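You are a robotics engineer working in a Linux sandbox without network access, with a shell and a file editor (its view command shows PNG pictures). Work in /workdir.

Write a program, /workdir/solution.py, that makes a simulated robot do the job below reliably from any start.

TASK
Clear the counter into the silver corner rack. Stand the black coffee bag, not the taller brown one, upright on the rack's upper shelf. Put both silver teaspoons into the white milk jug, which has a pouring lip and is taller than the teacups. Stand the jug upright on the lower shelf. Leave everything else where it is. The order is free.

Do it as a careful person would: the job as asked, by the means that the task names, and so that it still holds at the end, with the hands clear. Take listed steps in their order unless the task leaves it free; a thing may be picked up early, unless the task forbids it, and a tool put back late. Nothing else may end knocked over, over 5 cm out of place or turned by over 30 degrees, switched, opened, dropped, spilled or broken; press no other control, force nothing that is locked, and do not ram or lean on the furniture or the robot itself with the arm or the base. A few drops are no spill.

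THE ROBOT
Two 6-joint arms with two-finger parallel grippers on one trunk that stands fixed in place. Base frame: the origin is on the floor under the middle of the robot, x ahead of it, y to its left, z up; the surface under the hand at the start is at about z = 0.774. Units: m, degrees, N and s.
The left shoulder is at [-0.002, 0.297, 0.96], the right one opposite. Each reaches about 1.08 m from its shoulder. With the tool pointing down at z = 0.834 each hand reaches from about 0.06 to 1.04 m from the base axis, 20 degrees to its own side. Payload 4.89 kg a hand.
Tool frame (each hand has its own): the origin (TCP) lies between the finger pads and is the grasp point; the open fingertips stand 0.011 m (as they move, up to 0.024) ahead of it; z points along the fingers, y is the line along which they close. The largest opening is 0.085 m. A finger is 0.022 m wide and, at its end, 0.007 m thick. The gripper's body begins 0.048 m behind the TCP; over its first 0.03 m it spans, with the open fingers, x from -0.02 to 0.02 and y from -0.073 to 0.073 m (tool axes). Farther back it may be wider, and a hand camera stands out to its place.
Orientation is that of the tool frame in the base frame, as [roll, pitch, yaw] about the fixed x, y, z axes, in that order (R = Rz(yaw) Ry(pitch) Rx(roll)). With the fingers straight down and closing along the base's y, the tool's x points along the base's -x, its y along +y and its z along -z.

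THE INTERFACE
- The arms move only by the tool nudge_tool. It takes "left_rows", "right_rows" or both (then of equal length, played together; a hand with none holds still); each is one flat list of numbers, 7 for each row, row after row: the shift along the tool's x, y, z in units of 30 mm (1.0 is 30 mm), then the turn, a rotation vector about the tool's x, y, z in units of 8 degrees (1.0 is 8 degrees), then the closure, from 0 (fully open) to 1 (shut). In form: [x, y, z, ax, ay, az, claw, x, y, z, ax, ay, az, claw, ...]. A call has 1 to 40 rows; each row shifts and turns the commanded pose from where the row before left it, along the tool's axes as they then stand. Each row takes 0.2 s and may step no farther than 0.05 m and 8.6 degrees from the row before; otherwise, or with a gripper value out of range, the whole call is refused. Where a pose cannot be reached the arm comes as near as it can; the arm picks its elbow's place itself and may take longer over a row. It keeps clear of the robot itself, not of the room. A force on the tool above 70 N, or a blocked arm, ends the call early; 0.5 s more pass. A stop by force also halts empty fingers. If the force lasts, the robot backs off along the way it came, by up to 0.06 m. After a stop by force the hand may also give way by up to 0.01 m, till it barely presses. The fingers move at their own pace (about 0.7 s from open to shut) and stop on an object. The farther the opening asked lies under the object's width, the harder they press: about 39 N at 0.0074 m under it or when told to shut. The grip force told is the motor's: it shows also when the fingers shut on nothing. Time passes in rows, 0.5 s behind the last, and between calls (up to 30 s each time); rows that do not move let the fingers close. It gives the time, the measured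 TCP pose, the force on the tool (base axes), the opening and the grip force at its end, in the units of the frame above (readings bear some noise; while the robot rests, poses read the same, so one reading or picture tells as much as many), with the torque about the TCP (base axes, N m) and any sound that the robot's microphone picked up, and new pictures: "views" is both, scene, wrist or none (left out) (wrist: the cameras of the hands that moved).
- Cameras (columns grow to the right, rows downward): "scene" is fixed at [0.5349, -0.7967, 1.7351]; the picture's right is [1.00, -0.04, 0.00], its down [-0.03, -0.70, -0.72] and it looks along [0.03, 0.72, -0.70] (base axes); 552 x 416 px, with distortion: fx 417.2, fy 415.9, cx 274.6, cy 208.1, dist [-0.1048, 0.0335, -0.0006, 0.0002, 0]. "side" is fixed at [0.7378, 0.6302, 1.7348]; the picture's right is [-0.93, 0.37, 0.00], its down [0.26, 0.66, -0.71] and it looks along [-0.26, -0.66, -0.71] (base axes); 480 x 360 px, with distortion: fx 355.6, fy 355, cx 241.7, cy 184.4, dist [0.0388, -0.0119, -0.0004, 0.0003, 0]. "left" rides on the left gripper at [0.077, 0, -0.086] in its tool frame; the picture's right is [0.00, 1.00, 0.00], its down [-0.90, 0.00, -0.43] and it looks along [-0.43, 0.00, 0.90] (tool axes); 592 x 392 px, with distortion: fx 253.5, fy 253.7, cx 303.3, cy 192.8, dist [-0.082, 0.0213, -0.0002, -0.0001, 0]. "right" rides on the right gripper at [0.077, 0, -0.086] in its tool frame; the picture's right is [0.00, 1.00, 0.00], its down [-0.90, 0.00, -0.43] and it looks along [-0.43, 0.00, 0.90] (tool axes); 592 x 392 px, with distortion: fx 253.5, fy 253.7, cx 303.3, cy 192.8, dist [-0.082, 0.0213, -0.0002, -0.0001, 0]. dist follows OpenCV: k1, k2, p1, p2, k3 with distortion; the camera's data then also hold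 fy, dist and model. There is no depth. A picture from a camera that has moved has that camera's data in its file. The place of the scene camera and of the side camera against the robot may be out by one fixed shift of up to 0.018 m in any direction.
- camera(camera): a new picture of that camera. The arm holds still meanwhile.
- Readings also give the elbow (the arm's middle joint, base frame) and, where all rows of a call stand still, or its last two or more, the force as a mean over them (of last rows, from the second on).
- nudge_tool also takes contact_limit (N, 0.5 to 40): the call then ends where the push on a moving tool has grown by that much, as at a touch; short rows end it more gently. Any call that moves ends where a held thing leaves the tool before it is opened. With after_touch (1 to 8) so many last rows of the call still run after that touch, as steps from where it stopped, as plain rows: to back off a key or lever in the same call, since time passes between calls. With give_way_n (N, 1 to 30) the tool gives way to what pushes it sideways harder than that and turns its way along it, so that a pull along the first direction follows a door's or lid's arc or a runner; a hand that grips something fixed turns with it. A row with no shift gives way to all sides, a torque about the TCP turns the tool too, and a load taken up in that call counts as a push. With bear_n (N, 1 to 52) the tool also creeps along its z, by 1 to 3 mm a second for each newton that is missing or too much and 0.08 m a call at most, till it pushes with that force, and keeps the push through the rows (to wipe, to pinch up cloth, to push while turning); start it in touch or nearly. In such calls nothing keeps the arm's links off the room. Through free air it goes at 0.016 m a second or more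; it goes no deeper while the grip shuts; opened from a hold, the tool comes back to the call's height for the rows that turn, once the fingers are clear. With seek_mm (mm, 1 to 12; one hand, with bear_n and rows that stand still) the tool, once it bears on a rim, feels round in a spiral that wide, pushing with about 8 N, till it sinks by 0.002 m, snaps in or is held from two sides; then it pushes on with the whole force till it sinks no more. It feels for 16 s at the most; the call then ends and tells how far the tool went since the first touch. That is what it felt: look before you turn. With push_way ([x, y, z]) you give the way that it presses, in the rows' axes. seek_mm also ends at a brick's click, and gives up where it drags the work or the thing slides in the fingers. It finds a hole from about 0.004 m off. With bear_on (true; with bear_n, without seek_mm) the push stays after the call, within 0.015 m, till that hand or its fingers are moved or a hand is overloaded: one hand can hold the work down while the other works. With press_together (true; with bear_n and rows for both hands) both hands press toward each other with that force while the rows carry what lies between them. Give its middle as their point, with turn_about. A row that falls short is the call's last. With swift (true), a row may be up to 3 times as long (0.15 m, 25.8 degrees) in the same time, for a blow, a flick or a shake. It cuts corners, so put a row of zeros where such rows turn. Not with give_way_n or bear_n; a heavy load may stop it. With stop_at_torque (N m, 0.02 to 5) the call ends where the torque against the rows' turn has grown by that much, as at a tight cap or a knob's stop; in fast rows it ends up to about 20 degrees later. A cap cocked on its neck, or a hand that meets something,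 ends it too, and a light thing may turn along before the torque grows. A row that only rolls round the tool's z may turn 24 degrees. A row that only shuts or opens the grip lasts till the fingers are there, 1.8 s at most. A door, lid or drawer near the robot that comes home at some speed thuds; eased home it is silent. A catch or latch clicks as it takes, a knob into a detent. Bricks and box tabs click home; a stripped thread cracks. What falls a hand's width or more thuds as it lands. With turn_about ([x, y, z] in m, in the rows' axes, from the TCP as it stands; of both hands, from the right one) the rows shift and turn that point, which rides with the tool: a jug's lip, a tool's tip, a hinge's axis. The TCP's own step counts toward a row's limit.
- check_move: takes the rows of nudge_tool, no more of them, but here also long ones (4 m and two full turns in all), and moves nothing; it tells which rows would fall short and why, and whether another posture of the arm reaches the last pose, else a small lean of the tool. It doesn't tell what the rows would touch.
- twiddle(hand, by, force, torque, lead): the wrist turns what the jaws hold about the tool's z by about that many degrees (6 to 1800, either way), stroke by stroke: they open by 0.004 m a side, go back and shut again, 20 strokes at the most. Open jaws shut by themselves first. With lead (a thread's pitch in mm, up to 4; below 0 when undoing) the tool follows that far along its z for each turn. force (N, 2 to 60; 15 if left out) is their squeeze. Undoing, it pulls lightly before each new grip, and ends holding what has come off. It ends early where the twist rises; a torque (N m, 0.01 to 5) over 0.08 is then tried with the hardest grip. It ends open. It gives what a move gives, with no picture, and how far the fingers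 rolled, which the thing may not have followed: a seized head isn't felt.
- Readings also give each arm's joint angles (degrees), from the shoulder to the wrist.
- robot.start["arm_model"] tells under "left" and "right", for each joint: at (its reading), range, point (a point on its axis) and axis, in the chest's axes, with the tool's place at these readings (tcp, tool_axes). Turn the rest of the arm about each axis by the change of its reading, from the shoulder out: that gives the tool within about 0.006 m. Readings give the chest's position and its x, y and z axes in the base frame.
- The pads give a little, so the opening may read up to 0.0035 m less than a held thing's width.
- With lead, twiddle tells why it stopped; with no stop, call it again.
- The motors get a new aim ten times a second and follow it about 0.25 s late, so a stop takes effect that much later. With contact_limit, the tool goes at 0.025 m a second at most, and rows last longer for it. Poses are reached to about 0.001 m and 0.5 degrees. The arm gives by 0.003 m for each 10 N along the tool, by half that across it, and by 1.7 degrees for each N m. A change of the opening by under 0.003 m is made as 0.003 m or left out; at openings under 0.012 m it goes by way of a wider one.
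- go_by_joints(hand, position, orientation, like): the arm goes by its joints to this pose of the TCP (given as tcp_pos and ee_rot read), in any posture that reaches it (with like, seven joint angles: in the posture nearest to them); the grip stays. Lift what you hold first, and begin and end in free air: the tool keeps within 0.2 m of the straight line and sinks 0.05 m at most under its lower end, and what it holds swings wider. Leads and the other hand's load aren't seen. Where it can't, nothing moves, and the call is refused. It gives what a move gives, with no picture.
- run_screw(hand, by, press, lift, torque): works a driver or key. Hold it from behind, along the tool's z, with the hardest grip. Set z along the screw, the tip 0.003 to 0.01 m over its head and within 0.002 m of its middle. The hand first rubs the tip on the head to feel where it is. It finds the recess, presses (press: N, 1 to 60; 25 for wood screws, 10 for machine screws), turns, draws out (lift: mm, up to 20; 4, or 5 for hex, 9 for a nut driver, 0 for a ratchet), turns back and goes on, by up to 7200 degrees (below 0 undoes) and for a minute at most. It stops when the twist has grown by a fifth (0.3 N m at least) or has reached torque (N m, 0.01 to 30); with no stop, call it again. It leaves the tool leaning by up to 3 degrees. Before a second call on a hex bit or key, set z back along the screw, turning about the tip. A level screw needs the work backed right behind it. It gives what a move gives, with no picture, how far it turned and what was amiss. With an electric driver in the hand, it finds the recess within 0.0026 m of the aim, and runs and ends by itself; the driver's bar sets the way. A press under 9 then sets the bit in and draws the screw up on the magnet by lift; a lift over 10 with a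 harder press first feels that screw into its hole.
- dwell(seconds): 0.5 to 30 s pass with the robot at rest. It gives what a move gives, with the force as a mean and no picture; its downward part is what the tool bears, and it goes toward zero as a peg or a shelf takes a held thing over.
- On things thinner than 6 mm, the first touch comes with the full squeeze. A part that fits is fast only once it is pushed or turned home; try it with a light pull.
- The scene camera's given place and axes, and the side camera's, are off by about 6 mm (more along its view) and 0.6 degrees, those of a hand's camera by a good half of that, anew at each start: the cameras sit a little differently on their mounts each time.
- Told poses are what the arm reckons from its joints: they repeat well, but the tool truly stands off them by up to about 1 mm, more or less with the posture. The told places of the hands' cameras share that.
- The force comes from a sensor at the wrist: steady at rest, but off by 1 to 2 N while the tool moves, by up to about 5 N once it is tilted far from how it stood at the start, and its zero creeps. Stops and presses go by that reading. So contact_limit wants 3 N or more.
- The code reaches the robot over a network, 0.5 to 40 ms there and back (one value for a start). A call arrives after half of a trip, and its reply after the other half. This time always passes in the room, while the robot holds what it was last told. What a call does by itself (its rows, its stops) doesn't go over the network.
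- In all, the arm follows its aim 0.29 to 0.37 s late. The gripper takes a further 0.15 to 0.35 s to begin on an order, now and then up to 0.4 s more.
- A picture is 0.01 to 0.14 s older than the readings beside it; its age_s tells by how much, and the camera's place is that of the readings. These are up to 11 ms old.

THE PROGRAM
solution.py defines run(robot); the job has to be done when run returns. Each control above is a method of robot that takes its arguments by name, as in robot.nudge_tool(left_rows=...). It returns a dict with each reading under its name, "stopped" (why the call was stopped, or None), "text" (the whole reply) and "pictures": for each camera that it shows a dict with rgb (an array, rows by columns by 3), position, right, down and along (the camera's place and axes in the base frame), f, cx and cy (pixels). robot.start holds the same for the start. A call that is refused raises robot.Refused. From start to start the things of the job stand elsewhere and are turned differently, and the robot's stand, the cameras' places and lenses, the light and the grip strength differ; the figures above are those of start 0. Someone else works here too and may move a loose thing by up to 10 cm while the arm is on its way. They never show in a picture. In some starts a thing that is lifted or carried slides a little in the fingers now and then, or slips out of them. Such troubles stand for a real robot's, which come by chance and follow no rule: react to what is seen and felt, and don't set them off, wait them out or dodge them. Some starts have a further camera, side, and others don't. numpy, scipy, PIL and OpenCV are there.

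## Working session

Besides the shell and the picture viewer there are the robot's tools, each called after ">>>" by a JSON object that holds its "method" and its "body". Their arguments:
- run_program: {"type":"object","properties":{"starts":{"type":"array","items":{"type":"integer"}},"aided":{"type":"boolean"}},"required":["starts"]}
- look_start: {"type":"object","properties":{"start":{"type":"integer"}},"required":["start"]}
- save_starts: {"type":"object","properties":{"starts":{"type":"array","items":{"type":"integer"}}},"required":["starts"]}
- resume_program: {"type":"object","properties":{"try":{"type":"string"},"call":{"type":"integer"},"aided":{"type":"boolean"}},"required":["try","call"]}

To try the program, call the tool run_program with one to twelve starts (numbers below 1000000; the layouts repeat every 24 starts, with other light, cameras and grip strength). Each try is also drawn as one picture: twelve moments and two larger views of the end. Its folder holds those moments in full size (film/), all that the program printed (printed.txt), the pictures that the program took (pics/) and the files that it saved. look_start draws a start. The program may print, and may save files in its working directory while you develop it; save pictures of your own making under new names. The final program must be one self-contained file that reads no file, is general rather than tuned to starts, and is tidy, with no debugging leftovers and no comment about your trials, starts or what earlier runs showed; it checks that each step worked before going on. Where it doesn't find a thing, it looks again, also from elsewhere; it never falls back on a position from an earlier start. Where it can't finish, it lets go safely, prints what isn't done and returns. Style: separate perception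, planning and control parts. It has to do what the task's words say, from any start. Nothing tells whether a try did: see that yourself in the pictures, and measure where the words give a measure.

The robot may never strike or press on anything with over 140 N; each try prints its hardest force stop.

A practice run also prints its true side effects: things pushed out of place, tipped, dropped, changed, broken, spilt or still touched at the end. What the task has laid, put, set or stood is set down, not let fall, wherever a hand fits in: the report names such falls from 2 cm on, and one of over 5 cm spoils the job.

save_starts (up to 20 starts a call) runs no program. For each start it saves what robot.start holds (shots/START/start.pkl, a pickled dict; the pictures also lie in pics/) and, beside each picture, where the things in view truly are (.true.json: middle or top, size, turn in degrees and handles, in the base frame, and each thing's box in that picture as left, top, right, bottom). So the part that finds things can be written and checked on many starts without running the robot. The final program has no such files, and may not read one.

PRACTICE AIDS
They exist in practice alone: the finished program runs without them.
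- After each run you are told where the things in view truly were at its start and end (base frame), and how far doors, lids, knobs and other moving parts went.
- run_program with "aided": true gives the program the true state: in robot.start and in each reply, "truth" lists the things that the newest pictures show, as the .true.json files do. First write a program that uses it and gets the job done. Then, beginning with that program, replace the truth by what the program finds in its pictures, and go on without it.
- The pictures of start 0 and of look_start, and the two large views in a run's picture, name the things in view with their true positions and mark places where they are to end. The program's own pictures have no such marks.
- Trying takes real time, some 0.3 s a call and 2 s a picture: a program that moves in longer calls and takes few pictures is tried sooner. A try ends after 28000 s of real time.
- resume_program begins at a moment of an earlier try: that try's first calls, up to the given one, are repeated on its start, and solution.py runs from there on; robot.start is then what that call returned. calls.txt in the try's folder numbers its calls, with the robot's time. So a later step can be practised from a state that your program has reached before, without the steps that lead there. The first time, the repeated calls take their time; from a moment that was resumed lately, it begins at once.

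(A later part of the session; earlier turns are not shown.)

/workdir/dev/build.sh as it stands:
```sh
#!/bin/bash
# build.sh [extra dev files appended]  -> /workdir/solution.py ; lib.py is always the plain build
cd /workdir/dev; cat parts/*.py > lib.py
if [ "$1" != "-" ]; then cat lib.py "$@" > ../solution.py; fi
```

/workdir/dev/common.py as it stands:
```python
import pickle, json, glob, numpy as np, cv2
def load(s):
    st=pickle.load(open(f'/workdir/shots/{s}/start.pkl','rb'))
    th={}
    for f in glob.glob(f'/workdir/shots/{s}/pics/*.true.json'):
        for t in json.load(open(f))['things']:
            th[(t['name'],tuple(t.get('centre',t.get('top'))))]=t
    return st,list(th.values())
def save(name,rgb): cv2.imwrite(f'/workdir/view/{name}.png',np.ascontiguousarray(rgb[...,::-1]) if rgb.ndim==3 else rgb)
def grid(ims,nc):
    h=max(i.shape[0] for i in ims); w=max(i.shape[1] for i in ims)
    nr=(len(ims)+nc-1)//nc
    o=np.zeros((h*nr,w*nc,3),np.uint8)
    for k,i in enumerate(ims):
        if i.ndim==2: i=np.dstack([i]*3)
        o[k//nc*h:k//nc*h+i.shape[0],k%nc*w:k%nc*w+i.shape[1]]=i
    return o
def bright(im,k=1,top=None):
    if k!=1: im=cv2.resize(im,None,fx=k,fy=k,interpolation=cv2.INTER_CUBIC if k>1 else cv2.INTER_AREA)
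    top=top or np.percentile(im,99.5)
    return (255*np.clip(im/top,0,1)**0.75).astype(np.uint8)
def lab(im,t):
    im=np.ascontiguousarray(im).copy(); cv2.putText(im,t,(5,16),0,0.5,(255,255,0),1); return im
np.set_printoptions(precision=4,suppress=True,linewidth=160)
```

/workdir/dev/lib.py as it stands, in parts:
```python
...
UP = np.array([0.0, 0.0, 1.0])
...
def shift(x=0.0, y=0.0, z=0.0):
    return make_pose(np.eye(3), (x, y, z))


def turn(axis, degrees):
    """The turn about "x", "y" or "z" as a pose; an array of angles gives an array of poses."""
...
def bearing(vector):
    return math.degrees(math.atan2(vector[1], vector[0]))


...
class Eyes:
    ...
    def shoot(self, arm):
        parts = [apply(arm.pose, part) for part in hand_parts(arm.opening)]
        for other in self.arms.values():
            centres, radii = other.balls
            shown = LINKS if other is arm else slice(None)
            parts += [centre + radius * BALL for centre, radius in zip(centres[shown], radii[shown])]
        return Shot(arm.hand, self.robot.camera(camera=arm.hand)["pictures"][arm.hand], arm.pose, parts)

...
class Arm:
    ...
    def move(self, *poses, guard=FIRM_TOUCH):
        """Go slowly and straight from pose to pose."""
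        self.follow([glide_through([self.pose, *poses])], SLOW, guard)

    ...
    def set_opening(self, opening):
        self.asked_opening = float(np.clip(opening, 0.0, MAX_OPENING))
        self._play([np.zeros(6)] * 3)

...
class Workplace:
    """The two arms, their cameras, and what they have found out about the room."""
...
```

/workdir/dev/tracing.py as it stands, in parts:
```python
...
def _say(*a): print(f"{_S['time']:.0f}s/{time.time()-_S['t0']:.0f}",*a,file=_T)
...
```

```bash
cd /workdir; cat dev/parts/55_transfers.py; cat dev/parts/70_control.py; cat dev/tracing.py; cat dev/tr.sh
```

```text
# =============================================================================
# Planning: grips, places and transfers
# =============================================================================

LEAST_ROOM = 0.004
BACK_OFF = 0.09     # how far behind a grip the hand stops to look
LIFT = 0.07


@dataclass
class Grips:
    """Ways to hold a thing, as tool poses in its frame."""
    poses: np.ndarray     # while it is carried
    entries: np.ndarray   # the way in, up to where the fingers shut
    exits: np.ndarray     # the way out, from where they open
    costs: np.ndarray
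    width: float          # the opening once the fingers have shut
    opening: float        # the opening on the way in and out

    def __getitem__(self, keep):
        return Grips(self.poses[keep], self.entries[keep], self.exits[keep], self.costs[keep], self.width, self.opening)

    def slid_to(self, hold):
        change = hold @ inv(self.poses)
        return replace(self, poses=change @ self.poses, exits=change[:, None] @ self.exits)


@dataclass
class Places:
    """Poses in which a thing is taken or left, each with the shifts by which it is carried clear."""
    poses: np.ndarray
    costs: np.ndarray
    ways: np.ndarray

    def __getitem__(self, keep):
        return Places(self.poses[keep], self.costs[keep], self.ways[keep])


def columns(rows):
    return [np.array(column) for column in zip(*rows)]


def straight_in(pose):
    return [pose @ shift(z=-back) for back in np.linspace(BACK_OFF, 0.0, 4)]


def plain_grip(pose, cost):
    return pose, straight_in(pose), straight_in(pose)[::-1], cost


def hand_room(shape, tools, opening):
    """The clearance between a shape and the hand behind its pads, for tool poses in the shape's frame."""
    balls = hand_balls(opening)[PADS.stop:]
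    return (shape.distance(apply(tools, balls[:, :3])) - balls[:, 3]).min(-1)


def bag_grips():
    """Grips from either side, deep on the filled belly. The empty top gives way to the hand, but cannot be held."""
    rows = []
    for side, slant, yaw, roll in itertools.product((1, -1), (42, 47, 52, 58, 65, 72), (-8, 0, 8), (0, 180)):
        depth = np.interp(slant, (42, 58), (0.032, 0.04))
        pose = shift(side * (BAG_HALF_WIDTH - depth), 0.004, 0.088) @ turn("z", yaw) @ turn("x", -3) @ turn("y", side * slant)
        pose = pose @ TOOL_DOWN @ turn("z", roll)
        way = [shift(z=up) @ pose @ shift(z=-back) for back, up in ((BACK_OFF, 0.02), (0.055, 0.02), (0.02, 0.018), (0.0, 0.0))]
        if hand_room(BAG, pose, MAX_OPENING) > -0.014:
            rows.append((pose, way, way[::-1], ((62 - slant) / 10) ** 2 + abs(yaw) / 8))
    return Grips(*columns(rows), width=0.045, opening=MAX_OPENING)


def jug_grips():
    """Grips on the body from the side, with the handle pointing away from the hand."""
    rows = []
    for yaw, pitch, roll, height in itertools.product(range(-45, 46, 15), (22, 30, 38, 50, 62), (0, 180), (0.05, 0.064, 0.078)):
        pose = shift(z=height) @ turn("z", yaw) @ turn("y", 90 + pitch) @ turn("z", roll)
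        if hand_room(FULL_JUG, pose, MAX_OPENING) > 0.002:
            rows.append(plain_grip(pose, (yaw / 50) ** 2 + 30 * abs(height - 0.064)))
    return Grips(*columns(rows), width=0.07, opening=MAX_OPENING)


def spoon_grips():
    """Pinches on the stem where it arches off the counter. Those nearer its end reach into the jug."""
    near_end = itertools.product([-0.026], (5, 12, 20, 28, 35), [0], [0])
    near_middle = itertools.product([-0.005], (-30, -15, 0, 15, 30), (-14, 0, 14), (0, 180))
    at_need = itertools.product((-0.034, 0.012), (-20, 0, 20), (-14, 14), (0, 180))
    rows = []
    for along, lean, skew, roll in itertools.chain(near_end, near_middle, at_need):
        attitude = turn("x", skew) @ turn("y", -lean) @ turn("x", 180.0) @ turn("z", roll)
        tips = apply(attitude, box((-FINGER_HALF_WIDTH, FINGER_HALF_WIDTH), (-0.016, 0.016), [fingertip(0.008)]))
        lowest = attitude[:3, :3] @ (-FINGER_HALF_WIDTH * np.sign(np.round(attitude[2, 0], 3)), 0.0, fingertip(0.008))
        pose = shift(along - lowest[0], -lowest[1], 0.001 - tips[:, 2].min()) @ attitude
        rows.append(plain_grip(pose, (lean / 40) ** 2 + abs(skew) * (0.3 + 10 * abs(along + 0.005)) + roll / 180))
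    return Grips(*columns(rows), width=0.0075, opening=0.018)


def on_counter(poses, costs=0.0):
    poses = np.reshape(poses, (-1, 4, 4))
    return Places(poses, np.zeros(len(poses)) + costs, np.tile([0 * UP, LIFT * UP], (len(poses), 1, 1)))


def on_shelf(rack, level):
    """Upright poses on a shelf; things come down onto the upper one and in over the rim to the lower."""
    over = (RIM_HEIGHT + 0.022) * UP
    outward = [rack[:3, :3] @ turn("z", yaw)[:3, 0] for yaw in (205, 225, 245)]
    ways = [[0 * UP, over + 0.02 * UP]] if level == "upper" else [[0 * UP, over, over + 0.19 * way] for way in outward]
    rows = []
    for x, y, yaw, way in itertools.product((-0.036, -0.018, 0.0), (-0.036, -0.018, 0.0), range(0, 360, 15), ways):
        rows.append((rack @ shift(x, y, SHELF_HEIGHTS[level]) @ turn("z", yaw), 15 * math.hypot(x, y), way))
    return Places(*columns(rows))


def in_jug(jug, handle=None):
    """Poses of a spoon that stands on its bowl in the jug, leaning away from the hand.

    If another's handle already leans on the rim, the hand does not come from that side,
    and the bowl steps away from it once it is through the neck.
    """
    away = np.zeros(3) if handle is None else unit((jug[:3, 3] - handle) * (1, 1, 0))
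    aside = 0.011 * away
    way = [0 * UP, 0.015 * UP, 0.045 * UP - aside, (0.115 if handle is None else 0.15) * UP - aside]
    rows = []
    for yaw, lean in itertools.product(range(0, 360, 10), (4, 10, 16)):
        pose = shift(*aside) @ jug @ shift(z=0.05) @ turn("z", yaw) @ turn("y", 90 - lean) @ shift(-0.026, 0.0, -0.007)
        over_handle = max(-away @ pose[:3, 2], 0.0)
        if over_handle < 0.7:
            rows.append((pose, (lean / 12) ** 2 + 4 * over_handle, way))
    return Places(*columns(rows))


def stopovers(scene, near):
    """Poses on bare counter, near and far, where a thing can be put down to be gripped anew."""
    spots = scene.spots[scene.distance(scene.spots + 0.02 * UP) >= FAR]
    chosen = []
    for spot in spots[np.argsort(norm(spots - near, axis=1))]:
        if all(norm(spot - other) > 0.09 for other in chosen):
            chosen.append(spot)
    options = list(itertools.product(chosen[:12], range(0, 360, 30)))
    return on_counter([shift(*spot) @ turn("z", yaw) for spot, yaw in options], [4 * norm(spot - near) for spot, _ in options])


def crowding(room):
    """The cost of a clearance."""
    return np.where(room > LEAST_ROOM, (0.02 / np.maximum(room, LEAST_ROOM)) ** 2, np.inf)


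def way_samples(ways):
    """Shifts along each way, sample by sample."""
    legs = zip(np.moveaxis(ways, 1, 0), np.moveaxis(ways, 1, 0)[1:])
    return np.concatenate([np.linspace(a, b, math.ceil(norm(b - a, axis=1).max() / 0.035) + 1)[1:] for a, b in legs])


def fitting_places(scene, shape, places):
    """The places to which the thing itself can be brought, with the cost of how tight that is."""
    points = apply(places.poses, shape.skin)
    room = scene.distance(points[:, shape.skin[:, 2] > 0.03]).min(1)
    for offset in way_samples(places.ways):
        keep = room > LEAST_ROOM
        room[keep] = np.minimum(room[keep], scene.distance(points[keep] + offset[keep, None]).min(1))
    return replace(places, costs=places.costs + crowding(room))[room > LEAST_ROOM]


def access(space, grips, places, paths):
    """For each place and grip, the cost of the open hand's path there and of carrying the thing clear."""
    room = np.full((len(places.poses), len(grips.poses)), FAR)
    strain = np.zeros_like(room)
    stops = [(tools, 0 * places.ways[:, 0], grips.opening) for tools in np.moveaxis(paths, 1, 0)]
    stops += [(grips.poses, offset, grips.width) for offset in way_samples(places.ways)] if room.size else []
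    for tools, offset, opening in stops:
        i, j = np.nonzero(room > LEAST_ROOM)
        poses = places.poses[i] @ tools[j]
        poses[:, :3, 3] += offset[i]
        joints = space.arm.inverse(poses)
        room[i, j] = np.minimum(room[i, j], space.room(joints, opening))
        strain[i, j] = np.fmax(strain[i, j], space.arm.strain(joints))
    return places.costs[:, None] + crowding(room) + 2 * strain


def taking(space, grips, places):
    return access(space, grips, places, grips.entries) + grips.costs


def leaving(space, grips, places):
    return access(space, grips, places, grips.exits)


@dataclass
class Transfer:
    cost: float
    hand: str = None
    grip: int = None
    stopovers: Places = None  # where the thing goes first, if not straight to its goal


def plan_transfer(spaces, grips, source, goal):
    """The best hand and grip to bring a thing from its source to one of the goal's places."""
    best = Transfer(np.inf)
    for hand, space in spaces.items():
        costs = taking(space, grips, source)[0]
        order = np.argsort(costs)[:min(80, np.isfinite(costs).sum())]
        costs = costs[order] + leaving(space, grips[order], goal).min(0, initial=np.inf)
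        if costs.min(initial=np.inf) < best.cost:
            best = Transfer(costs.min(), hand, order[costs.argmin()])
    return best


def onward_costs(spaces, grips, places, goal):
    """For each place, the cost of bringing a thing on from there to the goal."""
    costs = np.full(len(places.poses), np.inf)
    for space in spaces.values():
        onward = leaving(space, grips, goal).min(0, initial=np.inf)
        order = np.argsort(onward + grips.costs)[:16]
        costs = np.minimum(costs, (taking(space, grips[order], places) + onward[order]).min(1))
    return costs


def plan_detour(spaces, grips, source, goal):
    """The best transfer to a place on the counter from which a new grip leads on to the goal."""
    spots = stopovers(spaces["right"].scene, source.poses[0, :3, 3])
    costs = onward_costs(spaces, grips, spots, goal)
    spots = replace(spots, costs=costs)[np.isfinite(costs)]
    return replace(plan_transfer(spaces, grips, source, spots), stopovers=spots)


def plan_delivery(space, start, grip, places, costs, load, level):
    """The best place to which a load can be carried from the start, and the legs of that carry; else None."""
    costs = costs.copy()
    for _ in range(4):
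        if not np.isfinite(costs).any():
            break
        place = places[[costs.argmin()]]
        end = shift(*place.ways[0, -1]) @ place.poses[0] @ grip.poses[0]
        for allowed in (replace(space, wary=True), space):
            if level:
                legs = plan_level_carry(allowed, start, end, grip.width, load)
            else:
                legs = plan_travel(allowed, *space.arm.inverse(np.array([start, end])), grip.width, load)
            if legs:
                return place, legs
        costs[[gap(pose, place.poses[0])[1] < 40 for pose in places.poses]] = np.inf
    return None


# Places (x, y) low on one half of the bag, and the headings, for pushes that turn it without tipping it.
BAG_PUSHES = [(0.059, -0.028, 195), (0.059, -0.035, 190), (0.059, 0.025, 180), (0.045, 0.033, 270)]


@dataclass
class Push:
    cost: float
    hand: str = None
    path: np.ndarray = None     # of the tool: in, round and out again
    result: np.ndarray = None   # the bag's likely pose after it


def pushed_round(pose, wall, point, direction):
    """The poses that the standing bag goes through as a finger pushes a point of it in a direction (both in its frame)."""
    middle, mean_radius = np.array([0.0, 0.008, 0.0]), 0.037    # of the weight on its bottom
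    lever = np.cross(point - middle, direction)[2]
    pivot = middle + mean_radius ** 2 / lever * np.cross(UP, direction)
    stages = pose @ shift(*pivot) @ turn("z", np.sign(lever) * np.arange(0, 71, 10)) @ shift(*-pivot)
    overlaps = apply(inv(wall) @ stages, BAG.corners)[..., 0].max(1) - 0.008
    stages[:, :3, 3] -= np.outer(np.maximum(overlaps - max(overlaps[0], 0.0), 0.0), wall[:3, 0])
    return stages


def push_paths(stages, point, direction):
    """Paths of the shut hand, one for each attitude, on which its fingertips alone push the bag through the stages."""
    azimuth, slant, roll = lattice(np.arange(0, 360, 10), (25, 40, 55, 66), np.arange(0, 360, 30)).reshape(-1, 3).T
    attitudes = (turn("z", azimuth) @ turn("y", slant) @ TOOL_DOWN @ turn("z", roll) @ shift(z=-fingertip(0.0)))[:, None]
    touching, beside = (np.array([shift(*apply(stage, point - off * direction)) for stage in stages]) for off in (0.007, 0.011))
    attitudes = attitudes[hand_room(BAG, inv(stages) @ touching @ attitudes, 0.0).min(1) > 0.003]
    way = attitudes @ straight_in(np.eye(4))
    return np.concatenate([beside[0] @ way, touching @ attitudes, beside[-1] @ way[:, ::-1]], axis=1)


def path_costs(space, paths, opening):
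    costs = np.zeros(len(paths))
    for poses in np.moveaxis(paths, 1, 0):
        keep = np.isfinite(costs)
        joints = space.arm.inverse(poses[keep])
        costs[keep] = np.maximum(costs[keep], crowding(space.room(joints, opening)) + 2 * np.nan_to_num(space.arm.strain(joints)))
    return costs


def plan_push(spaces, grips, source, goal):
    """The push that turns the standing bag best for a grip; its cost includes that of the transfer after it."""
    scene, options = spaces["right"].scene, []
    for side, (x, y, heading) in itertools.product((1, -1), BAG_PUSHES):
        point, direction = np.array([(x, y, 0.035), turn("z", heading)[:3, 0]]) * (side, 1, 1)
        stages = pushed_round(source.poses[0], scene.wall, point, direction)
        room = replace(scene, wall=None).distance(apply(stages, BAG.skin)).min(1)
        room = np.minimum.accumulate(np.where(room < room[0], room, FAR))
        costs = crowding(2 * room) + onward_costs(spaces, grips, on_counter(stages), goal)
        options += [(costs[last], stages[:last + 1], point, direction) for last in range(2, len(stages))]
    best = Push(np.inf)
    for (onward, stages, *contact), (hand, space) in itertools.product(sorted(options, key=lambda option: option[0]), spaces.items()):
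        if onward + 0.5 < best.cost:
            paths = push_paths(stages, *contact)
            costs = onward + path_costs(space, paths, 0.0)
            if costs.min(initial=np.inf) < best.cost:
                best = Push(costs.min(), hand, paths[costs.argmin()], stages[-1])
    return best

# =============================================================================
# Control
# =============================================================================

ROW_SHIFT, ROW_TURN, ROWS_PER_CALL = 0.03, 8.0, 40
# The longest shift and turn of one row.
BRISK, STEADY, SLOW, CAREFUL, CREEP = (0.042, 7.5), (0.022, 5.0), (0.005, 2.0), (0.002, 1.0), (0.001, 1.0)
LIGHT_TOUCH, GENTLE_TOUCH, FIRM_TOUCH = 3.0, 5.0, 10.0


class Trouble(Exception):
    """A step did not work out."""


def pace(leg, speed):
    """One pose for each row along a leg, easing in and out."""
    steps = np.array([gap(a, b) for a, b in zip(leg, leg[1:])])
    progress = np.r_[0.0, np.cumsum((steps / speed).max(1) + 1e-9)]
    ramp = 3.0 if speed[0] > SLOW[0] else 1.0
    for count in itertools.count(1):
        shares = np.minimum(np.minimum(np.arange(count) + 1, count - np.arange(count)) / ramp, 1.0)
        if shares.sum() >= progress[-1]:
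            break
    places = np.interp(np.cumsum(shares) / shares.sum() * progress[-1], progress, np.arange(len(leg)))
    firsts = np.minimum(places.astype(int), len(leg) - 2)
    return [leg[i] @ twist(untwist(inv(leg[i]) @ leg[i + 1]) * (place - i)) for i, place in zip(firsts, places)]


class Arm:
    """Moves one arm and reads its sensors."""

    def __init__(self, robot, hand):
        self.robot, self.hand = robot, hand
        self.reading = robot.start
        self.kinematics = Kinematics(hand, robot.start["arm_model"][hand], shift(*robot.start["chest position"]))
        self.asked_opening = self.opening
        self.home = self.kinematics.inverse(self.own(shift(0.37, -0.57, 1.3) @ TOOL_DOWN))

    def own(self, pose):
        """This arm's counterpart of a pose of the right one."""
        return self.kinematics.mirror @ pose @ self.kinematics.mirror

    @property
    def pose(self):
        axes = Rotation.from_euler("xyz", self.reading[f"{self.hand}_ee_rot"], degrees=True).as_matrix()
        return make_pose(axes, self.reading[f"{self.hand}_tcp_pos"])

    @property
    def joints(self):
        return np.delete(self.reading[f"{self.hand}_joint angles"], 2)

    @property
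    def opening(self):
        return min(self.reading[f"{self.hand}_opening"], MAX_OPENING)

    @property
    def squeeze(self):
        return self.reading[f"{self.hand}_grip_force"]

    @property
    def balls(self):
        return self.kinematics.balls(self.joints, self.opening)

    def _play(self, steps, **options):
        """Send tool-frame steps as rows; gives why the robot stopped, or None."""
        closure = 1.0 - self.asked_opening / MAX_OPENING
        rows = [[*(step[:3] / ROW_SHIFT), *(step[3:] / ROW_TURN), closure] for step in steps]
        for first in range(0, len(rows), ROWS_PER_CALL):
            numbers = [float(value) for row in rows[first:first + ROWS_PER_CALL] for value in row]
            try:
                self.reading = self.robot.nudge_tool(**{f"{self.hand}_rows": numbers}, **options)
            except self.robot.Refused as refusal:
                raise Trouble(f"the {self.hand} arm refused a move: {refusal}") from refusal
            if self.reading["stopped"]:
                return self.reading["stopped"]
        return None

    def _follow(self, legs, speed, touch):
        distance, angle = gap(self.pose, legs[0][0])
        if distance > 0.003 or angle > 1.0:
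            legs = [glide(self.pose, legs[0][0]), *legs]
        poses = [self.pose] + [pose for leg in legs for pose in pace(leg, speed)]
        steps = [untwist(inv(a) @ b) for a, b in zip(poses, poses[1:])]
        return self._play(steps, contact_limit=touch) if touch else self._play(steps + [np.zeros(6)])

    def follow(self, legs, speed, guard=None):
        """Follow legs of tool poses to their end. A touch of the guard's force, or any other stop, is trouble."""
        goal = legs[-1][-1]
        stop = self._follow(legs, speed, guard)
        if not stop and 0.002 < gap(self.pose, goal)[0] < 0.04:
            stop = self._follow([glide(self.pose, goal)], SLOW, guard or FIRM_TOUCH)
        if stop or gap(self.pose, goal)[0] > 0.006:
            raise Trouble(stop or f"the {self.hand} arm fell short")

    def move(self, *poses, guard=FIRM_TOUCH):
        """Go slowly and straight from pose to pose."""
        self.follow([glide_through([self.pose, *poses])], SLOW, guard)

    def feel(self, *poses, speed=CREEP):
        """Go from pose to pose up to a light touch; tells whether there was one."""
        return bool(self._follow([glide_through([self.pose, *poses])], speed, LIGHT_TOUCH))

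    def set_opening(self, opening):
        self.asked_opening = float(np.clip(opening, 0.0, MAX_OPENING))
        self._play([np.zeros(6)] * 3)

    def rest(self):
        self.reading = self.robot.dwell(seconds=0.5)



# ---- dev tracing (never in the final program)
import pickle, time, traceback, sys
np.set_printoptions(precision=3, suppress=True, linewidth=220)
_LOG=[]; _T=open('trace.txt','w',buffering=1); _S=dict(truth=None,time=0,t0=time.time(),stack=[])
def _say(*a): print(f"{_S['time']:.0f}s/{time.time()-_S['t0']:.0f}",*a,file=_T)
def _true_pose(t):
    if 'size' not in t:
        c=np.array(t['corners']); k=max(range(4),key=lambda k:(norm((c[k]-c[k-1])[:2])>.108)*10+c[k,2]+c[k-1,2])
        return shift(*t['centre'])@turn('z',bearing((c[k]+c[k-1])/2-c.mean(0))-90)@shift(z=-.116)
    P=shift(*t['centre'])@turn('z',t['yaw'])@shift(z=-t['size'][2]/2)
    return P@shift(-.018) if t['name']=='milk jug' else P
def _versus(shape,pose):
    c=[t for t in _S['truth'] or [] if t['name']==shape.name.replace('black ','') and t.get('size',[0]*3)[2]<.25]
    if not c: return ''
    m=apply(pose,(.018,0,.05) if 'jug' in shape.name else shape.middle); t=min(c,key=lambda t:norm(t['centre']-m))
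    return f"true-seen {np.round((t['centre']-m)@pose[:3,:3]*1000)} yaw {wrap(bearing(_true_pose(t)[:3,0])-bearing(pose[:3,0])):.0f} tilt {t.get('tilt')}/{tilt(pose):.0f}"+(f" top {t['top_z']-pose[2,3]:.3f}" if 'top_z' in t else '')
class _Robot:
    def __init__(s,r): s.r=r
    def __getattr__(s,n):
        f=getattr(s.r,n)
        if n not in('camera','nudge_tool','dwell'): return f
        def g(**k):
            r=f(**k); _S['time']=r.get('time',_S['time'])
            if n=='camera':
                _S['truth']=(_S['truth'] or [] if _S.get('last')=='camera' else [])+(r.get('truth') or [])
            _S['last']=n
            if n=='nudge_tool' and r['stopped']:
                h='left' if 'left_rows' in k else 'right'; _say('     stop',r['stopped'][:90],r[h+'_ft_force'],r[h+'_opening'])
            snd=[l for l in r['text'].split('\n') if 'sound' in l or 'heard' in l]
            if snd: _say('     SOUND',snd)
            return r
        return g
def _wrap(owner,name,after):
    f=owner[name] if isinstance(owner,dict) else owner.__dict__[name]
    def g(*a,**k):
        _S['stack'].append(name)
        try: r=f(*a,**k)
        finally: _S['stack'].pop()
        try: after(r,*a)
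        except Exception: _say('trace error',traceback.format_exc())
        return r
    if isinstance(owner,dict): owner[name]=g
    else: setattr(owner,name,g)
def _shot(r,eyes,arm):
    _LOG.append(dict(tag='/'.join(_S['stack']),what=_S.get('what'),cam=arm.hand,pic=r.picture,truth=_S['truth'],arms={h:(a.pose,a.joints,a.opening) for h,a in eyes.arms.items()},
        expect=_S['h'].thing.pose if 'h' in _S else None,things=[(t.shape.name,t.pose) for t in _S['h'].place.scene.things] if 'h' in _S else None))
_wrap(Eyes,'shoot',_shot)
_G=globals()
for _n,_sh in(('track_bag',BAG),('track_jug',JUG),('track_spoon',SPOON)):
    _wrap(_G,_n,lambda f,v,p,_n=_n,_sh=_sh:_say(f'   #{len(_LOG)-1} {_n} {f.match:.2f}/{f.seen:.1f} moved {gap(p,f.pose)[0]*1e3:.0f}',_versus(_sh,f.pose)))
for _n,_sh in(('find_bags',BAG),('find_jugs',JUG),('find_spoons',SPOON)):
    _wrap(_G,_n,lambda F,*a,_n=_n,_sh=_sh:_say(f'   #{len(_LOG)-1} {_n}',[f'{f.match:.2f}/{f.seen:.1f} {f.pose[:3,3]} {bearing(f.pose[:3,0]):.0f}' for f in F]))
_wrap(_G,'find_handle',lambda f,*a:_say(f'   #{len(_LOG)-1} handle {f.match:.2f}/{f.seen:.1f}',_versus(SPOON,f.pose)))
_wrap(_G,'fit_held',lambda f,v,sh,tool,hold,*a:_say(f'   #{len(_LOG)-1} held {f.match:.2f}/{f.seen:.1f}',np.round(untwist(inv(tool)@f.pose@hold)*([1000]*3+[1]*3)),_versus(sh,f.pose)))
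_wrap(_G,'plan_transfer',lambda t,*a:_say('  plan',t.hand,round(t.cost,1),'' if t.grip is None else a[1].poses[t.grip][:3,2].round(2)))
_wrap(_G,'plan_push',lambda p,sp,g,src,goal:_say('  push',p.hand,round(p.cost,1),p.hand and (src.poses[0,:2,3],round(bearing(src.poses[0,:3,0])),p.result[:2,3],round(bearing(p.result[:3,0])))))
_wrap(_G,'plan_delivery',lambda d,*a:_say('  delivery',d and (d[0].poses[0][:3,3],round(bearing(d[0].poses[0][:3,0])),len(d[1]))))
_wrap(_G,'find_rack',lambda r,v:_say('  find_rack',len(v),r is not None and (r[:3,3],round(bearing(r[:3,0])-90,1))))
_wrap(_G,'find_wall',lambda w,v,rack:_say('rack',rack[:3,3],round(bearing(rack[:3,0]),1),'wall',round((inv(rack)@w)[0,3],3)))
_wrap(BagHandling,'secure',lambda r,h:_say(f'     grip {h.arm.squeeze} {h.arm.opening*1e3:.0f} Fz',h.arm.reading[h.arm.hand+'_ft_force'][2]))
_wrap(Workplace,'post',lambda a,*_:a or _say('  NO POST'))
for _c,_n in[(Workplace,'explore'),(Workplace,'survey')]+[(c,n) for c in(Handling,BagHandling,JugHandling,SpoonHandling) for n in('take','relocate','look_ahead','inspect','confirm_jug','shut') if n in c.__dict__]: _wrap(_c,_n,lambda *a:None)
for _c in(Handling,SpoonHandling): _wrap(_c,'set_down',lambda r,h,pose,way:_say(f'   down dz {(h.arm.pose-pose@h.hold)[2,3]*1e3:.1f} open {h.arm.opening}'))
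_hrun=Handling.run
def _run_h(h):
    _S['h']=h; _S['what']=h.thing.shape.name; _say('==',h.thing.shape.name); return _hrun(h)
Handling.run=_run_h
_tinit=Trouble.__init__
def _ti(s,*a): _say('  TROUBLE',str(a[0])[:100],'in','/'.join(_S['stack'])); _tinit(s,*a)
Trouble.__init__=_ti
_run=run
def run(robot):
    try: _run(_Robot(robot)); _say('end')
    except Exception: print(traceback.format_exc()); _say(traceback.format_exc())
    finally:
        for e in _LOG: e['pic']=dict(e['pic'],rgb=cv2.imencode('.png',np.asarray(e['pic']['rgb']))[1])
        pickle.dump(_LOG,open('log.pkl','wb'))
#!/bin/bash
# tr.sh run start... : compact trace (section filter in $S: regex of the '==' line)
r=$(printf %03d $1); shift
for s in "$@"; do echo "--- $s"; awk -v S="${S:-.}" '/ == /{p=($0~S)} p' /workdir/runs/${r}_start$s/trace.txt | sed -E 's/^([0-9]+)s\/[0-9]+ +/\1 /; s/true-seen //; s/open //; s/stopped in row //; s/\((left|right) hand\): //; s/the force on the tool changed by as much as was asked; the ?c?/touch/; s/; the commanded pose is now the( measured o?)?//; s/array//; s/  +/ /g; s/\. / /g; s/\.\]/]/; s/\[ /[/g; s/ tilt (0|None)\/0//; s/track_//' | uniq | awk '/weigh/{printf "w%s@%s ", $3,substr($5,3); next} {print}' | grep -Ev "${X:-^$}" | cut -c1-${W:-300}; done
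```

>>> {"method": "resume_program", "body": {"try": "028_start100", "call": 58, "aided": true}}

```text
start 100: the program ran to its end; ended at 146 s after 11 calls; force stops 0; side effects: none; picture: runs/029_start100/film.png
truly, at the start (base frame, m): coffee bag middle [0.856, -0.315, 0.893], turned -179.0 degrees; corner rack upper shelf top [0.861, -0.055, 1.04], turned -93.0 degrees; teaspoon middle [0.327, -0.291, 0.784], turned -127.0 degrees; milk jug middle [0.483, -0.058, 0.827], turned 88.0 degrees; teaspoon middle [0.413, 0.117, 0.784], turned -40.0 degrees; corner rack lower shelf top [0.861, -0.055, 0.79], turned -93.0 degrees
truly, at the end (base frame, m): coffee bag middle [0.861, -0.101, 1.154]; corner rack upper shelf top [0.861, -0.055, 1.04], turned -93.0 degrees; teaspoon middle [0.327, -0.291, 0.784], turned -127.0 degrees; milk jug middle [0.483, -0.058, 0.827], turned 88.0 degrees; teaspoon middle [0.413, 0.117, 0.784], turned -40.0 degrees; corner rack lower shelf top [0.861, -0.055, 0.79], turned -93.0 degrees; corner rack middle [0.837, -0.076, 0.952], turned -93.0 degrees; saucer middle [0.609, -0.203, 0.787], turned -93.0 degrees
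```

```bash
cd /workdir; cat runs/029_start100/trace.txt; S=bag dev/tr.sh 28 100; ls runs/029_start100/pics | head -20; sed -n 50,66p runs/028_start100/calls.txt | cut -c1-220
```

```text
0s/220 held [0. 0. 0.] bag [40. -5. 18.] [-93.0] [2.6, -2.7, -0.6]
139s/227 open [-0. -0. -0.] bag [ 35. -28.  14.] [-93.0] [3.1, -2.0, -1.2]
140s/232 0 [-20.   0.  -0.] bag [ 34. -29.  14.] [-93.0] [3.2, -1.5, -1.8]
142s/235 1 [-40.   0.   1.] bag [ 36. -30.  14.] [-93.0] [3.1, -1.6, -1.7]
143s/239 2 [-59.   0.  -1.] bag [ 35. -31.  14.] [-93.0] [3.3, -1.8, -1.5]
146s/242 3 [-90.  -0.   1.] bag [ 35. -31.  14.] [-93.0] [3.0, -1.9, -1.7]
146s/242 end
--- 100
41 == black coffee bag
41 plan right 1.9 [-0.79 -0.03 -0.61]
77 #12 bag 0.68/0.8 moved 1 [0 0 0] yaw 1
84 #13 bag 0.67/0.8 moved 1 [0 -0 0] yaw 1
87 #14 bag 0.64/0.7 moved 1 [0 -0 0] yaw 1
89 #15 bag 0.61/0.7 moved 11 [-1 8 -2] yaw 3 top 0.229
91 #16 bag 0.62/0.6 moved 1 [-1 16 -3] yaw 2 top 0.227
95 grip 4.8 46 Fz 2.2
95 delivery (([0.86 , -0.056, 1.04 ]), -154, 4)
106 grip 3.8 44 Fz -4.0
115 grip 2.8 43 Fz -2.9
115 #17 held 0.72/0.9 [13 -4 15 1 45 -6] [-2 9 1.] yaw 6 tilt None/46 top 0.208
115 TROUBLE it has slid in the fingers in look_ahead
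119 grip 3.8 39 Fz -3.1
119 delivery (([0.841, -0.073, 1.04 ]), -139, 3)
121 grip 3.5 39 Fz -3.3
127 grip 4.0 39 Fz -3.9
127 #18 held 0.65/0.9 [10 -2 15 -0 46 -2] [-3 9 -4.] yaw 3 tilt None/5 top 0.230
135 stop 12 touch[2.3, -2.6, -0.9] 0.0392
136 grip 3.3 39 Fz -0.6
136 down dz 3.5 0.0392
143 #19 bag 0.17/0.9 moved 17 [29 70 -2] yaw -64 top 0.226
143 TROUBLE it is not where it was expected in inspect
157 #22 find_bags ['0.38/3.0 [0.855 -0.151 1.04 ] 144']
157 #22 bag 0.51/3.0 moved 4 [0 7 -2] yaw 4 top 0.227
074_left.json
074_left.png
076_left.json
076_left.png
078_left.json
078_left.png
080_left.json
080_left.png
083_left.json
083_left.png
085_left.json
085_left.png
50 120.4 s nudge_tool
51 121.4 s dwell
52 125.9 s nudge_tool
53 127.0 s dwell
54 127.0 s camera
55 128.4 s nudge_tool
56 132.1 s nudge_tool
57 135.1 s nudge_tool
58 136.2 s dwell
59 138.1 s nudge_tool
60 143.2 s nudge_tool
61 143.2 s camera
62 147.9 s nudge_tool
63 147.9 s camera
64 154.0 s nudge_tool
65 154.0 s camera
66 157.2 s nudge_tool
```

```bash
cd /workdir; cat dev/ps.py; cat dev/up.py; cd dev; python ps.py 2>&1 | tail -1
```

```text
"""ps.py run glob [-k] : sheet from a run's pics folder; env CROP=x0,y0,x1,y1 K= C= G=gamma I=indices"""
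import sys,os
from common import *
n,s=sys.argv[1].split('_'); F=sorted(glob.glob(f'/workdir/runs/{int(n):03d}_start{s}/pics/*{sys.argv[2]}.png')); E=os.environ
if 'I' in E: F=[F[int(i)] for i in E['I'].split(',')]
ims=[]
for f in F:
    im=cv2.imread(f)[...,::-1]
    if 'CROP' in E: x0,y0,x1,y1=map(int,E['CROP'].split(',')); im=im[y0:y1,x0:x1]
    ims.append(lab(bright(np.ascontiguousarray(im),float(E.get('K',1)),float(E['TOP']) if 'TOP' in E else None),os.path.basename(f)[:-4]))
save('sheet',grid(ims,int(E.get('C',3))))
"""up.py 28_100:17,18 ... : crops round the expected thing, turned upright -> view/a.png (env N size, PAD, C)"""
from rp import *
ims=[]; N=int(os.environ.get('N',230))
for a in sys.argv[1:]:
    r,ids=a.split(':'); W=workplace('%03d_start%s'%(int(r.split('_')[0]),r.split('_')[1]))
    for i in map(int,ids.split(',')):
        V,P=seen(W,i); v=V[0]; im=draw(v,[(SH[W.log[i]['what']],P,(0,255,0))],1,N,int(os.environ.get('PAD',25))); d=np.diff(v.project(np.array([P[:3,3],P[:3,3]+.03*UP])),axis=0)[0]
        ims.append(cv2.warpAffine(im,cv2.getRotationMatrix2D((N/2,N/2),bearing(d)+90,1),(N,N)))
save('a',grid(ims,int(os.environ.get('C',4))))
IndexError: list index out of range
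```

```bash
cd /workdir/dev; CROP=180,60,430,300 K=1.5 python ps.py 29_100 left
```

```text
(no output)
```

View /workdir/view/sheet.png

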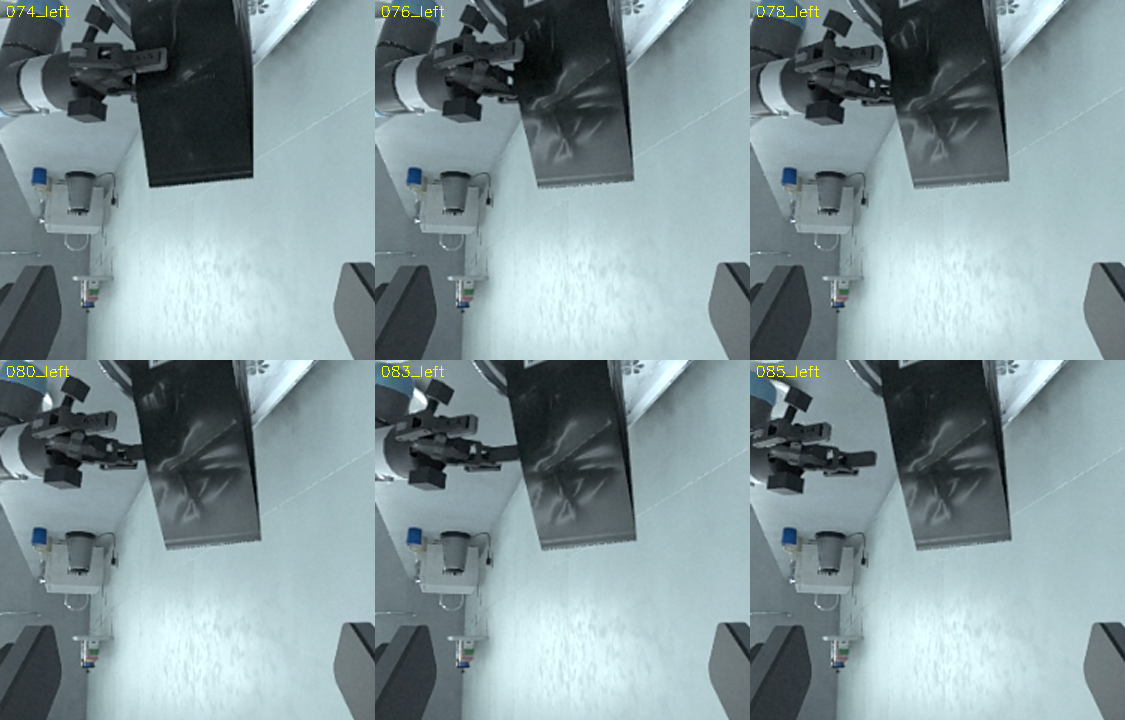

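```bash
cd /workdir/dev; cat > x6.py <<'E'

def _run(robot):
    W=Workplace(robot); a=W.arms['right']; H=a.pose; R=turn('z',bearing(H[:3,2]))[:3,:3]
    def look(n):
        W.eyes.shoot(W.arms['left']); T=_S['truth']; b=[t for t in T if t['name']=='coffee bag' and 'size' not in t][0]
        _say(n,np.round((a.pose-H)[:3,3]@R*1e3),'bag',np.round((b['centre']-H[:3,3])@R*1e3),[t['yaw'] for t in T if 'upper' in t['name']][:1],a.reading['right_ft_force'])
    a.set_opening(.085)
    up=np.array([np.sign(H[2,0])*.79,0,-.61])
    for k,(back,u) in enumerate(((.02,.018),(.04,.02),(.055,.02),(.07,.02),(.09,.02))):
        a.move(H@shift(*(u*up-back*UP))); look(k)
E
./build.sh tracing.py x6.py
```

```text
(no output)
```

>>> {"method": "resume_program", "body": {"try": "028_start100", "call": 58, "aided": true}}

```text
start 100: the program ran to its end; ended at 146 s after 11 calls; force stops 0; side effects: coffee bag black tipped; coffee bag black is still touched; picture: runs/030_start100/film.png
truly, at the start (base frame, m): coffee bag middle [0.856, -0.315, 0.893], turned -179.0 degrees; corner rack upper shelf top [0.861, -0.055, 1.04], turned -93.0 degrees; teaspoon middle [0.327, -0.291, 0.784], turned -127.0 degrees; milk jug middle [0.483, -0.058, 0.827], turned 88.0 degrees; teaspoon middle [0.413, 0.117, 0.784], turned -40.0 degrees; corner rack lower shelf top [0.861, -0.055, 0.79], turned -93.0 degrees
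truly, at the end (base frame, m): coffee bag middle [0.812, -0.206, 1.15]; corner rack upper shelf top [0.869, -0.069, 1.04], turned -104.0 degrees; teaspoon middle [0.327, -0.291, 0.784], turned -127.0 degrees; milk jug middle [0.483, -0.058, 0.827], turned 88.0 degrees; teaspoon middle [0.413, 0.117, 0.784], turned -40.0 degrees; corner rack lower shelf top [0.869, -0.069, 0.79], turned -104.0 degrees; corner rack middle [0.841, -0.085, 0.952], turned -104.0 degrees; saucer middle [0.609, -0.203, 0.787], turned -93.0 degrees
```

```bash
cd /workdir; cat runs/030_start100/trace.txt; python - <<'E'
import pickle,numpy as np
L=pickle.load(open('/workdir/runs/028_start100/log.pkl','rb'))
for i,e in enumerate(L):
    r=[(t['name'][-11:],t.get('centre',t.get('top')),t['yaw']) for t in e['truth'] if 'upper' in t['name']][:1]
    b=[t['centre'] for t in e['truth'] if t['name']=='coffee bag' and 'size' not in t][:1]
    if 15<i<26: print(i,e['tag'],r,b)
E
```

```text
140s/12 0 [-32.  -1.  10.] bag [ 18. -35.  16.] [-93.0] [3.6, -0.9, -3.6]
142s/16 1 [-54.  -2.   8.] bag [ -5. -61.  16.] [-100.0] [3.8, -1.0, -3.0]
143s/20 2 [-69.  -1.   7.] bag [-32. -76.  15.] [-100.0] [4.2, -1.3, -3.2]
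145s/23 3 [-84.  -1.   5.] bag [-49. -79.  13.] [-101.0] [4.1, -1.5, -3.0]
146s/28 4 [-103.   -1.    2.] bag [-70. -79.  10.] [-104.0] [3.5, -0.7, -3.3]
146s/28 end
16 take [('upper shelf', [0.861, -0.055, 1.04], -93.0)] [[0.86, -0.332, 0.89]]
17 look_ahead [('upper shelf', [0.861, -0.055, 1.04], -93.0)] [[0.88, -0.053, 1.198]]
18 look_ahead [('upper shelf', [0.861, -0.055, 1.04], -93.0)] [[0.848, -0.078, 1.24]]
19 inspect [('upper shelf', [0.869, -0.07, 1.04], -104.0)] [[0.848, -0.161, 1.154]]
20 relocate [('upper shelf', [0.869, -0.07, 1.04], -104.0)] [[0.848, -0.159, 1.154]]
21 relocate [('upper shelf', [0.869, -0.07, 1.04], -104.0)] [[0.848, -0.159, 1.154]]
22 relocate [('upper shelf', [0.869, -0.07, 1.04], -104.0)] [[0.848, -0.159, 1.154]]
23 take [('upper shelf', [0.869, -0.07, 1.04], -104.0)] [[0.848, -0.159, 1.154]]
24 take [('upper shelf', [0.869, -0.07, 1.04], -104.0)] [[0.848, -0.159, 1.154]]
25 take [('upper shelf', [0.869, -0.07, 1.04], -104.0)] [[0.848, -0.159, 1.154]]
```

```bash
cd /workdir/dev; cat > x6.py <<'E'

def _run(robot):
    W=Workplace(robot); a=W.arms['right']; H=a.pose; R=turn('z',bearing(H[:3,2]))[:3,:3]
    def look(n):
        W.eyes.shoot(W.arms['left']); T=_S['truth']; b=[t for t in T if t['name']=='coffee bag' and 'size' not in t][0]
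        _say(n,np.round((a.pose-H)[:3,3]@R*1e3),'bag',np.round((b['centre']-H[:3,3])@R*1e3),[t['yaw'] for t in T if 'upper' in t['name']][:1],a.reading['right_ft_force'])
    a.set_opening(.085)
    for k,(back,up) in enumerate(((.03,.0),(.06,0.),(.09,0))):
        a.move(shift(*-back*R[:,0]+up*UP)@H); look(k)
E
./build.sh tracing.py x6.py
```

```text
(no output)
```

>>> {"method": "resume_program", "body": {"try": "028_start100", "call": 58, "aided": true}}

```text
start 100: the program ran to its end; ended at 144 s after 7 calls; force stops 0; side effects: none; picture: runs/031_start100/film.png
truly, at the start (base frame, m): coffee bag middle [0.856, -0.315, 0.893], turned -179.0 degrees; corner rack upper shelf top [0.861, -0.055, 1.04], turned -93.0 degrees; teaspoon middle [0.327, -0.291, 0.784], turned -127.0 degrees; milk jug middle [0.483, -0.058, 0.827], turned 88.0 degrees; teaspoon middle [0.413, 0.117, 0.784], turned -40.0 degrees; corner rack lower shelf top [0.861, -0.055, 0.79], turned -93.0 degrees
truly, at the end (base frame, m): coffee bag middle [0.861, -0.101, 1.154]; corner rack upper shelf top [0.861, -0.055, 1.04], turned -93.0 degrees; teaspoon middle [0.327, -0.291, 0.784], turned -127.0 degrees; milk jug middle [0.483, -0.058, 0.827], turned 88.0 degrees; teaspoon middle [0.413, 0.117, 0.784], turned -40.0 degrees; corner rack lower shelf top [0.861, -0.055, 0.79], turned -93.0 degrees; corner rack middle [0.837, -0.076, 0.952], turned -93.0 degrees; saucer middle [0.609, -0.203, 0.787], turned -93.0 degrees
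```

```bash
cd /workdir; cat runs/031_start100/trace.txt; cd dev; CROP=130,40,400,240 K=1.6 C=3 python ps.py 30_100 left
```

```text
140s/15 0 [-29.   0.  -0.] bag [ 36. -30.  13.] [-93.0] [2.7, -1.5, -1.9]
142s/21 1 [-60.   1.   0.] bag [ 35. -31.  14.] [-93.0] [2.7, -1.4, -1.7]
144s/24 2 [-90.  -0.   0.] bag [ 35. -31.  14.] [-93.0] [2.9, -1.7, -1.7]
144s/24 end
```

View /workdir/view/sheet.png

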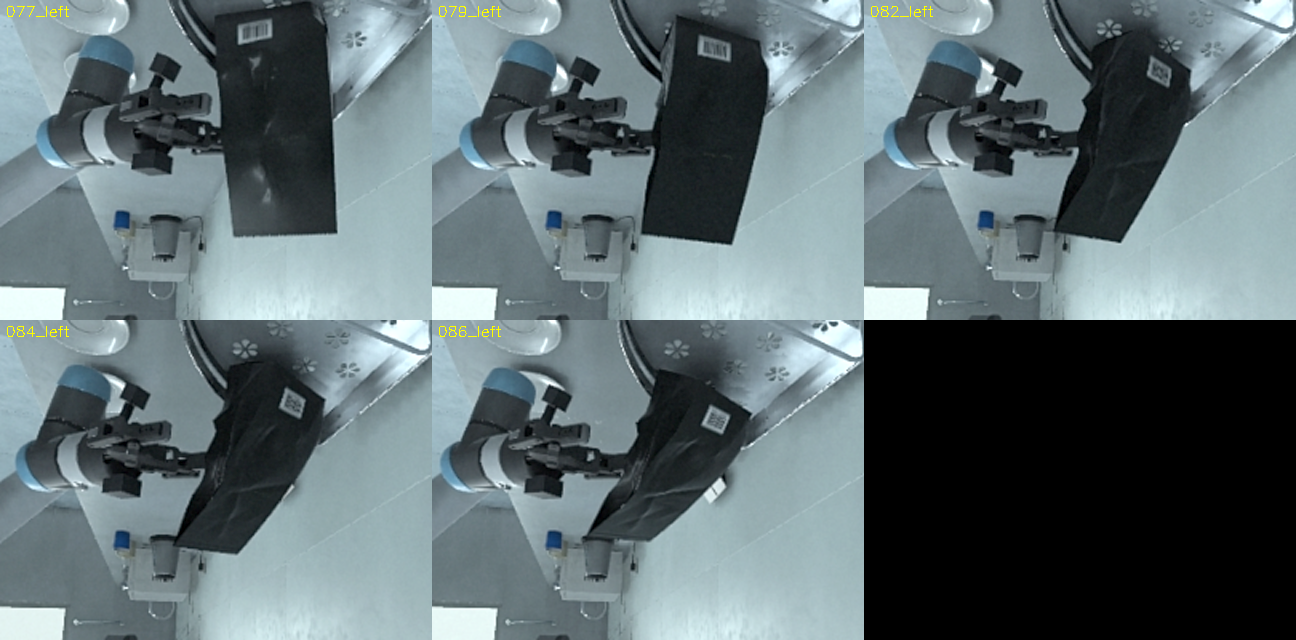

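```bash
cd /workdir/dev; cat > x6.py <<'E'

def _run(robot):
    W=Workplace(robot); a=W.arms['right']; H=a.pose; R=turn('z',bearing(H[:3,2]))[:3,:3]
    def look(n):
        W.eyes.shoot(W.arms['left']); T=_S['truth']; b=[t for t in T if t['name']=='coffee bag' and 'size' not in t][0]
        _say(n,np.round((a.pose-H)[:3,3]@R*1e3),'bag',np.round((b['centre']-H[:3,3])@R*1e3),[t['yaw'] for t in T if 'upper' in t['name']][:1],a.reading['right_ft_force'])
    a.set_opening(.085)
    for k,(back,up) in enumerate(((.032,.01),(0,0),(.03,.0),(0,0),(.03,-.01),(0,-.02),(.03,-.02),(.06,-.02))):
        a.move(shift(*-back*R[:,0]+up*UP)@H); look(k)
E
./build.sh tracing.py x6.py; cd ../runs; for d in 027_* 028_*; do echo -n "$d "; awk '/== black/{p=1} /== tea/{p=0} p' $d/trace.txt | grep -A1 'down dz' | tail -1 | cut -c1-140; done
```

```text
027_start1 226s/538    #28 track_bag 0.39/0.7 moved 2 true-seen [ -4.   7. -10.] yaw 12 tilt None/0 top 0.225
027_start13 187s/448    #24 track_bag 0.43/1.0 moved 2 true-seen [ 2. 20. -4.] yaw 3 tilt None/0 top 0.225
027_start2 190s/457    #23 track_bag 0.62/1.0 moved 2 true-seen [-0. 17. -2.] yaw 1 tilt None/0 top 0.228
027_start20 161s/436    #20 track_bag 0.60/0.9 moved 10 true-seen [-7. 18. -2.] yaw 1 tilt None/0 top 0.227
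027_start21 174s/401    #23 track_bag 0.13/0.8 moved 12 true-seen [38. 29. -3.] yaw -2 tilt None/0 top 0.229
027_start3 130s/331    #18 track_bag 0.65/0.9 moved 4 true-seen [-3. 19. -2.] yaw 3 tilt None/0 top 0.227
027_start5 147s/404    #19 track_bag 0.35/1.0 moved 12 true-seen [-1. 12. -2.] yaw 6 tilt None/0 top 0.227
027_start7 138s/373    #19 track_bag 0.61/0.8 moved 3 true-seen [ 3. 19. -2.] yaw -4 tilt None/0 top 0.228
027_start8 184s/425    #23 track_bag 0.72/0.9 moved 5 true-seen [-3. 20. -2.] yaw 1 tilt None/0 top 0.228
027_start9 188s/465    #24 track_bag 0.56/0.8 moved 4 true-seen [ 2. 20. -3.] yaw 1 tilt None/0 top 0.227
028_start100 143s/377    #19 track_bag 0.17/0.9 moved 17 true-seen [29. 70. -2.] yaw -64 tilt None/0 top 0.226
028_start102 129s/336    #18 track_bag 0.46/0.9 moved 8 true-seen [-1. 16. -3.] yaw -4 tilt None/0 top 0.227
028_start106 127s/351    #18 track_bag 0.46/0.7 moved 2 true-seen [ 3. 23. -1.] yaw -1 tilt None/0 top 0.228
028_start107 135s/372    #19 track_bag 0.42/0.8 moved 4 true-seen [ 7. 19. -3.] yaw -5 tilt None/0 top 0.227
028_start108 127s/359    #18 track_bag 0.44/0.8 moved 3 true-seen [ 3. 21. -3.] yaw -1 tilt None/0 top 0.227
028_start110 136s/394    #18 track_bag 0.76/0.7 moved 5 true-seen [ 2. 13. -3.] yaw 3 tilt None/0 top 0.226
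028_start111 137s/390    #18 track_bag 0.69/0.9 moved 2 true-seen [ 1. 17. -2.] yaw -0 tilt None/0 top 0.227
028_start112 136s/367    #19 track_bag 0.46/1.0 moved 2 true-seen [ 1. 21. -3.] yaw -0 tilt None/0 top 0.227
028_start96 136s/374    #19 track_bag 0.46/0.9 moved 1 true-seen [ 1. 22. -3.] yaw 0 tilt None/0 top 0.227
028_start97 252s/497    #28 track_bag 0.81/0.7 moved 6 true-seen [ 1. 11. -1.] yaw 3 tilt None/0 top 0.228
```

>>> {"method": "resume_program", "body": {"try": "028_start100", "call": 58, "aided": true}}

```text
start 100: the program ran to its end; ended at 154 s after 17 calls; force stops 0; side effects: none; picture: runs/032_start100/film.png
truly, at the start (base frame, m): coffee bag middle [0.856, -0.315, 0.893], turned -179.0 degrees; corner rack upper shelf top [0.861, -0.055, 1.04], turned -93.0 degrees; teaspoon middle [0.327, -0.291, 0.784], turned -127.0 degrees; milk jug middle [0.483, -0.058, 0.827], turned 88.0 degrees; teaspoon middle [0.413, 0.117, 0.784], turned -40.0 degrees; corner rack lower shelf top [0.861, -0.055, 0.79], turned -93.0 degrees
truly, at the end (base frame, m): coffee bag middle [0.862, -0.107, 1.154]; corner rack upper shelf top [0.861, -0.055, 1.04], turned -93.0 degrees; teaspoon middle [0.327, -0.291, 0.784], turned -127.0 degrees; milk jug middle [0.483, -0.058, 0.827], turned 88.0 degrees; teaspoon middle [0.413, 0.117, 0.784], turned -40.0 degrees; corner rack lower shelf top [0.861, -0.055, 0.79], turned -93.0 degrees; corner rack middle [0.837, -0.076, 0.952], turned -93.0 degrees; saucer middle [0.609, -0.203, 0.787], turned -93.0 degrees
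```

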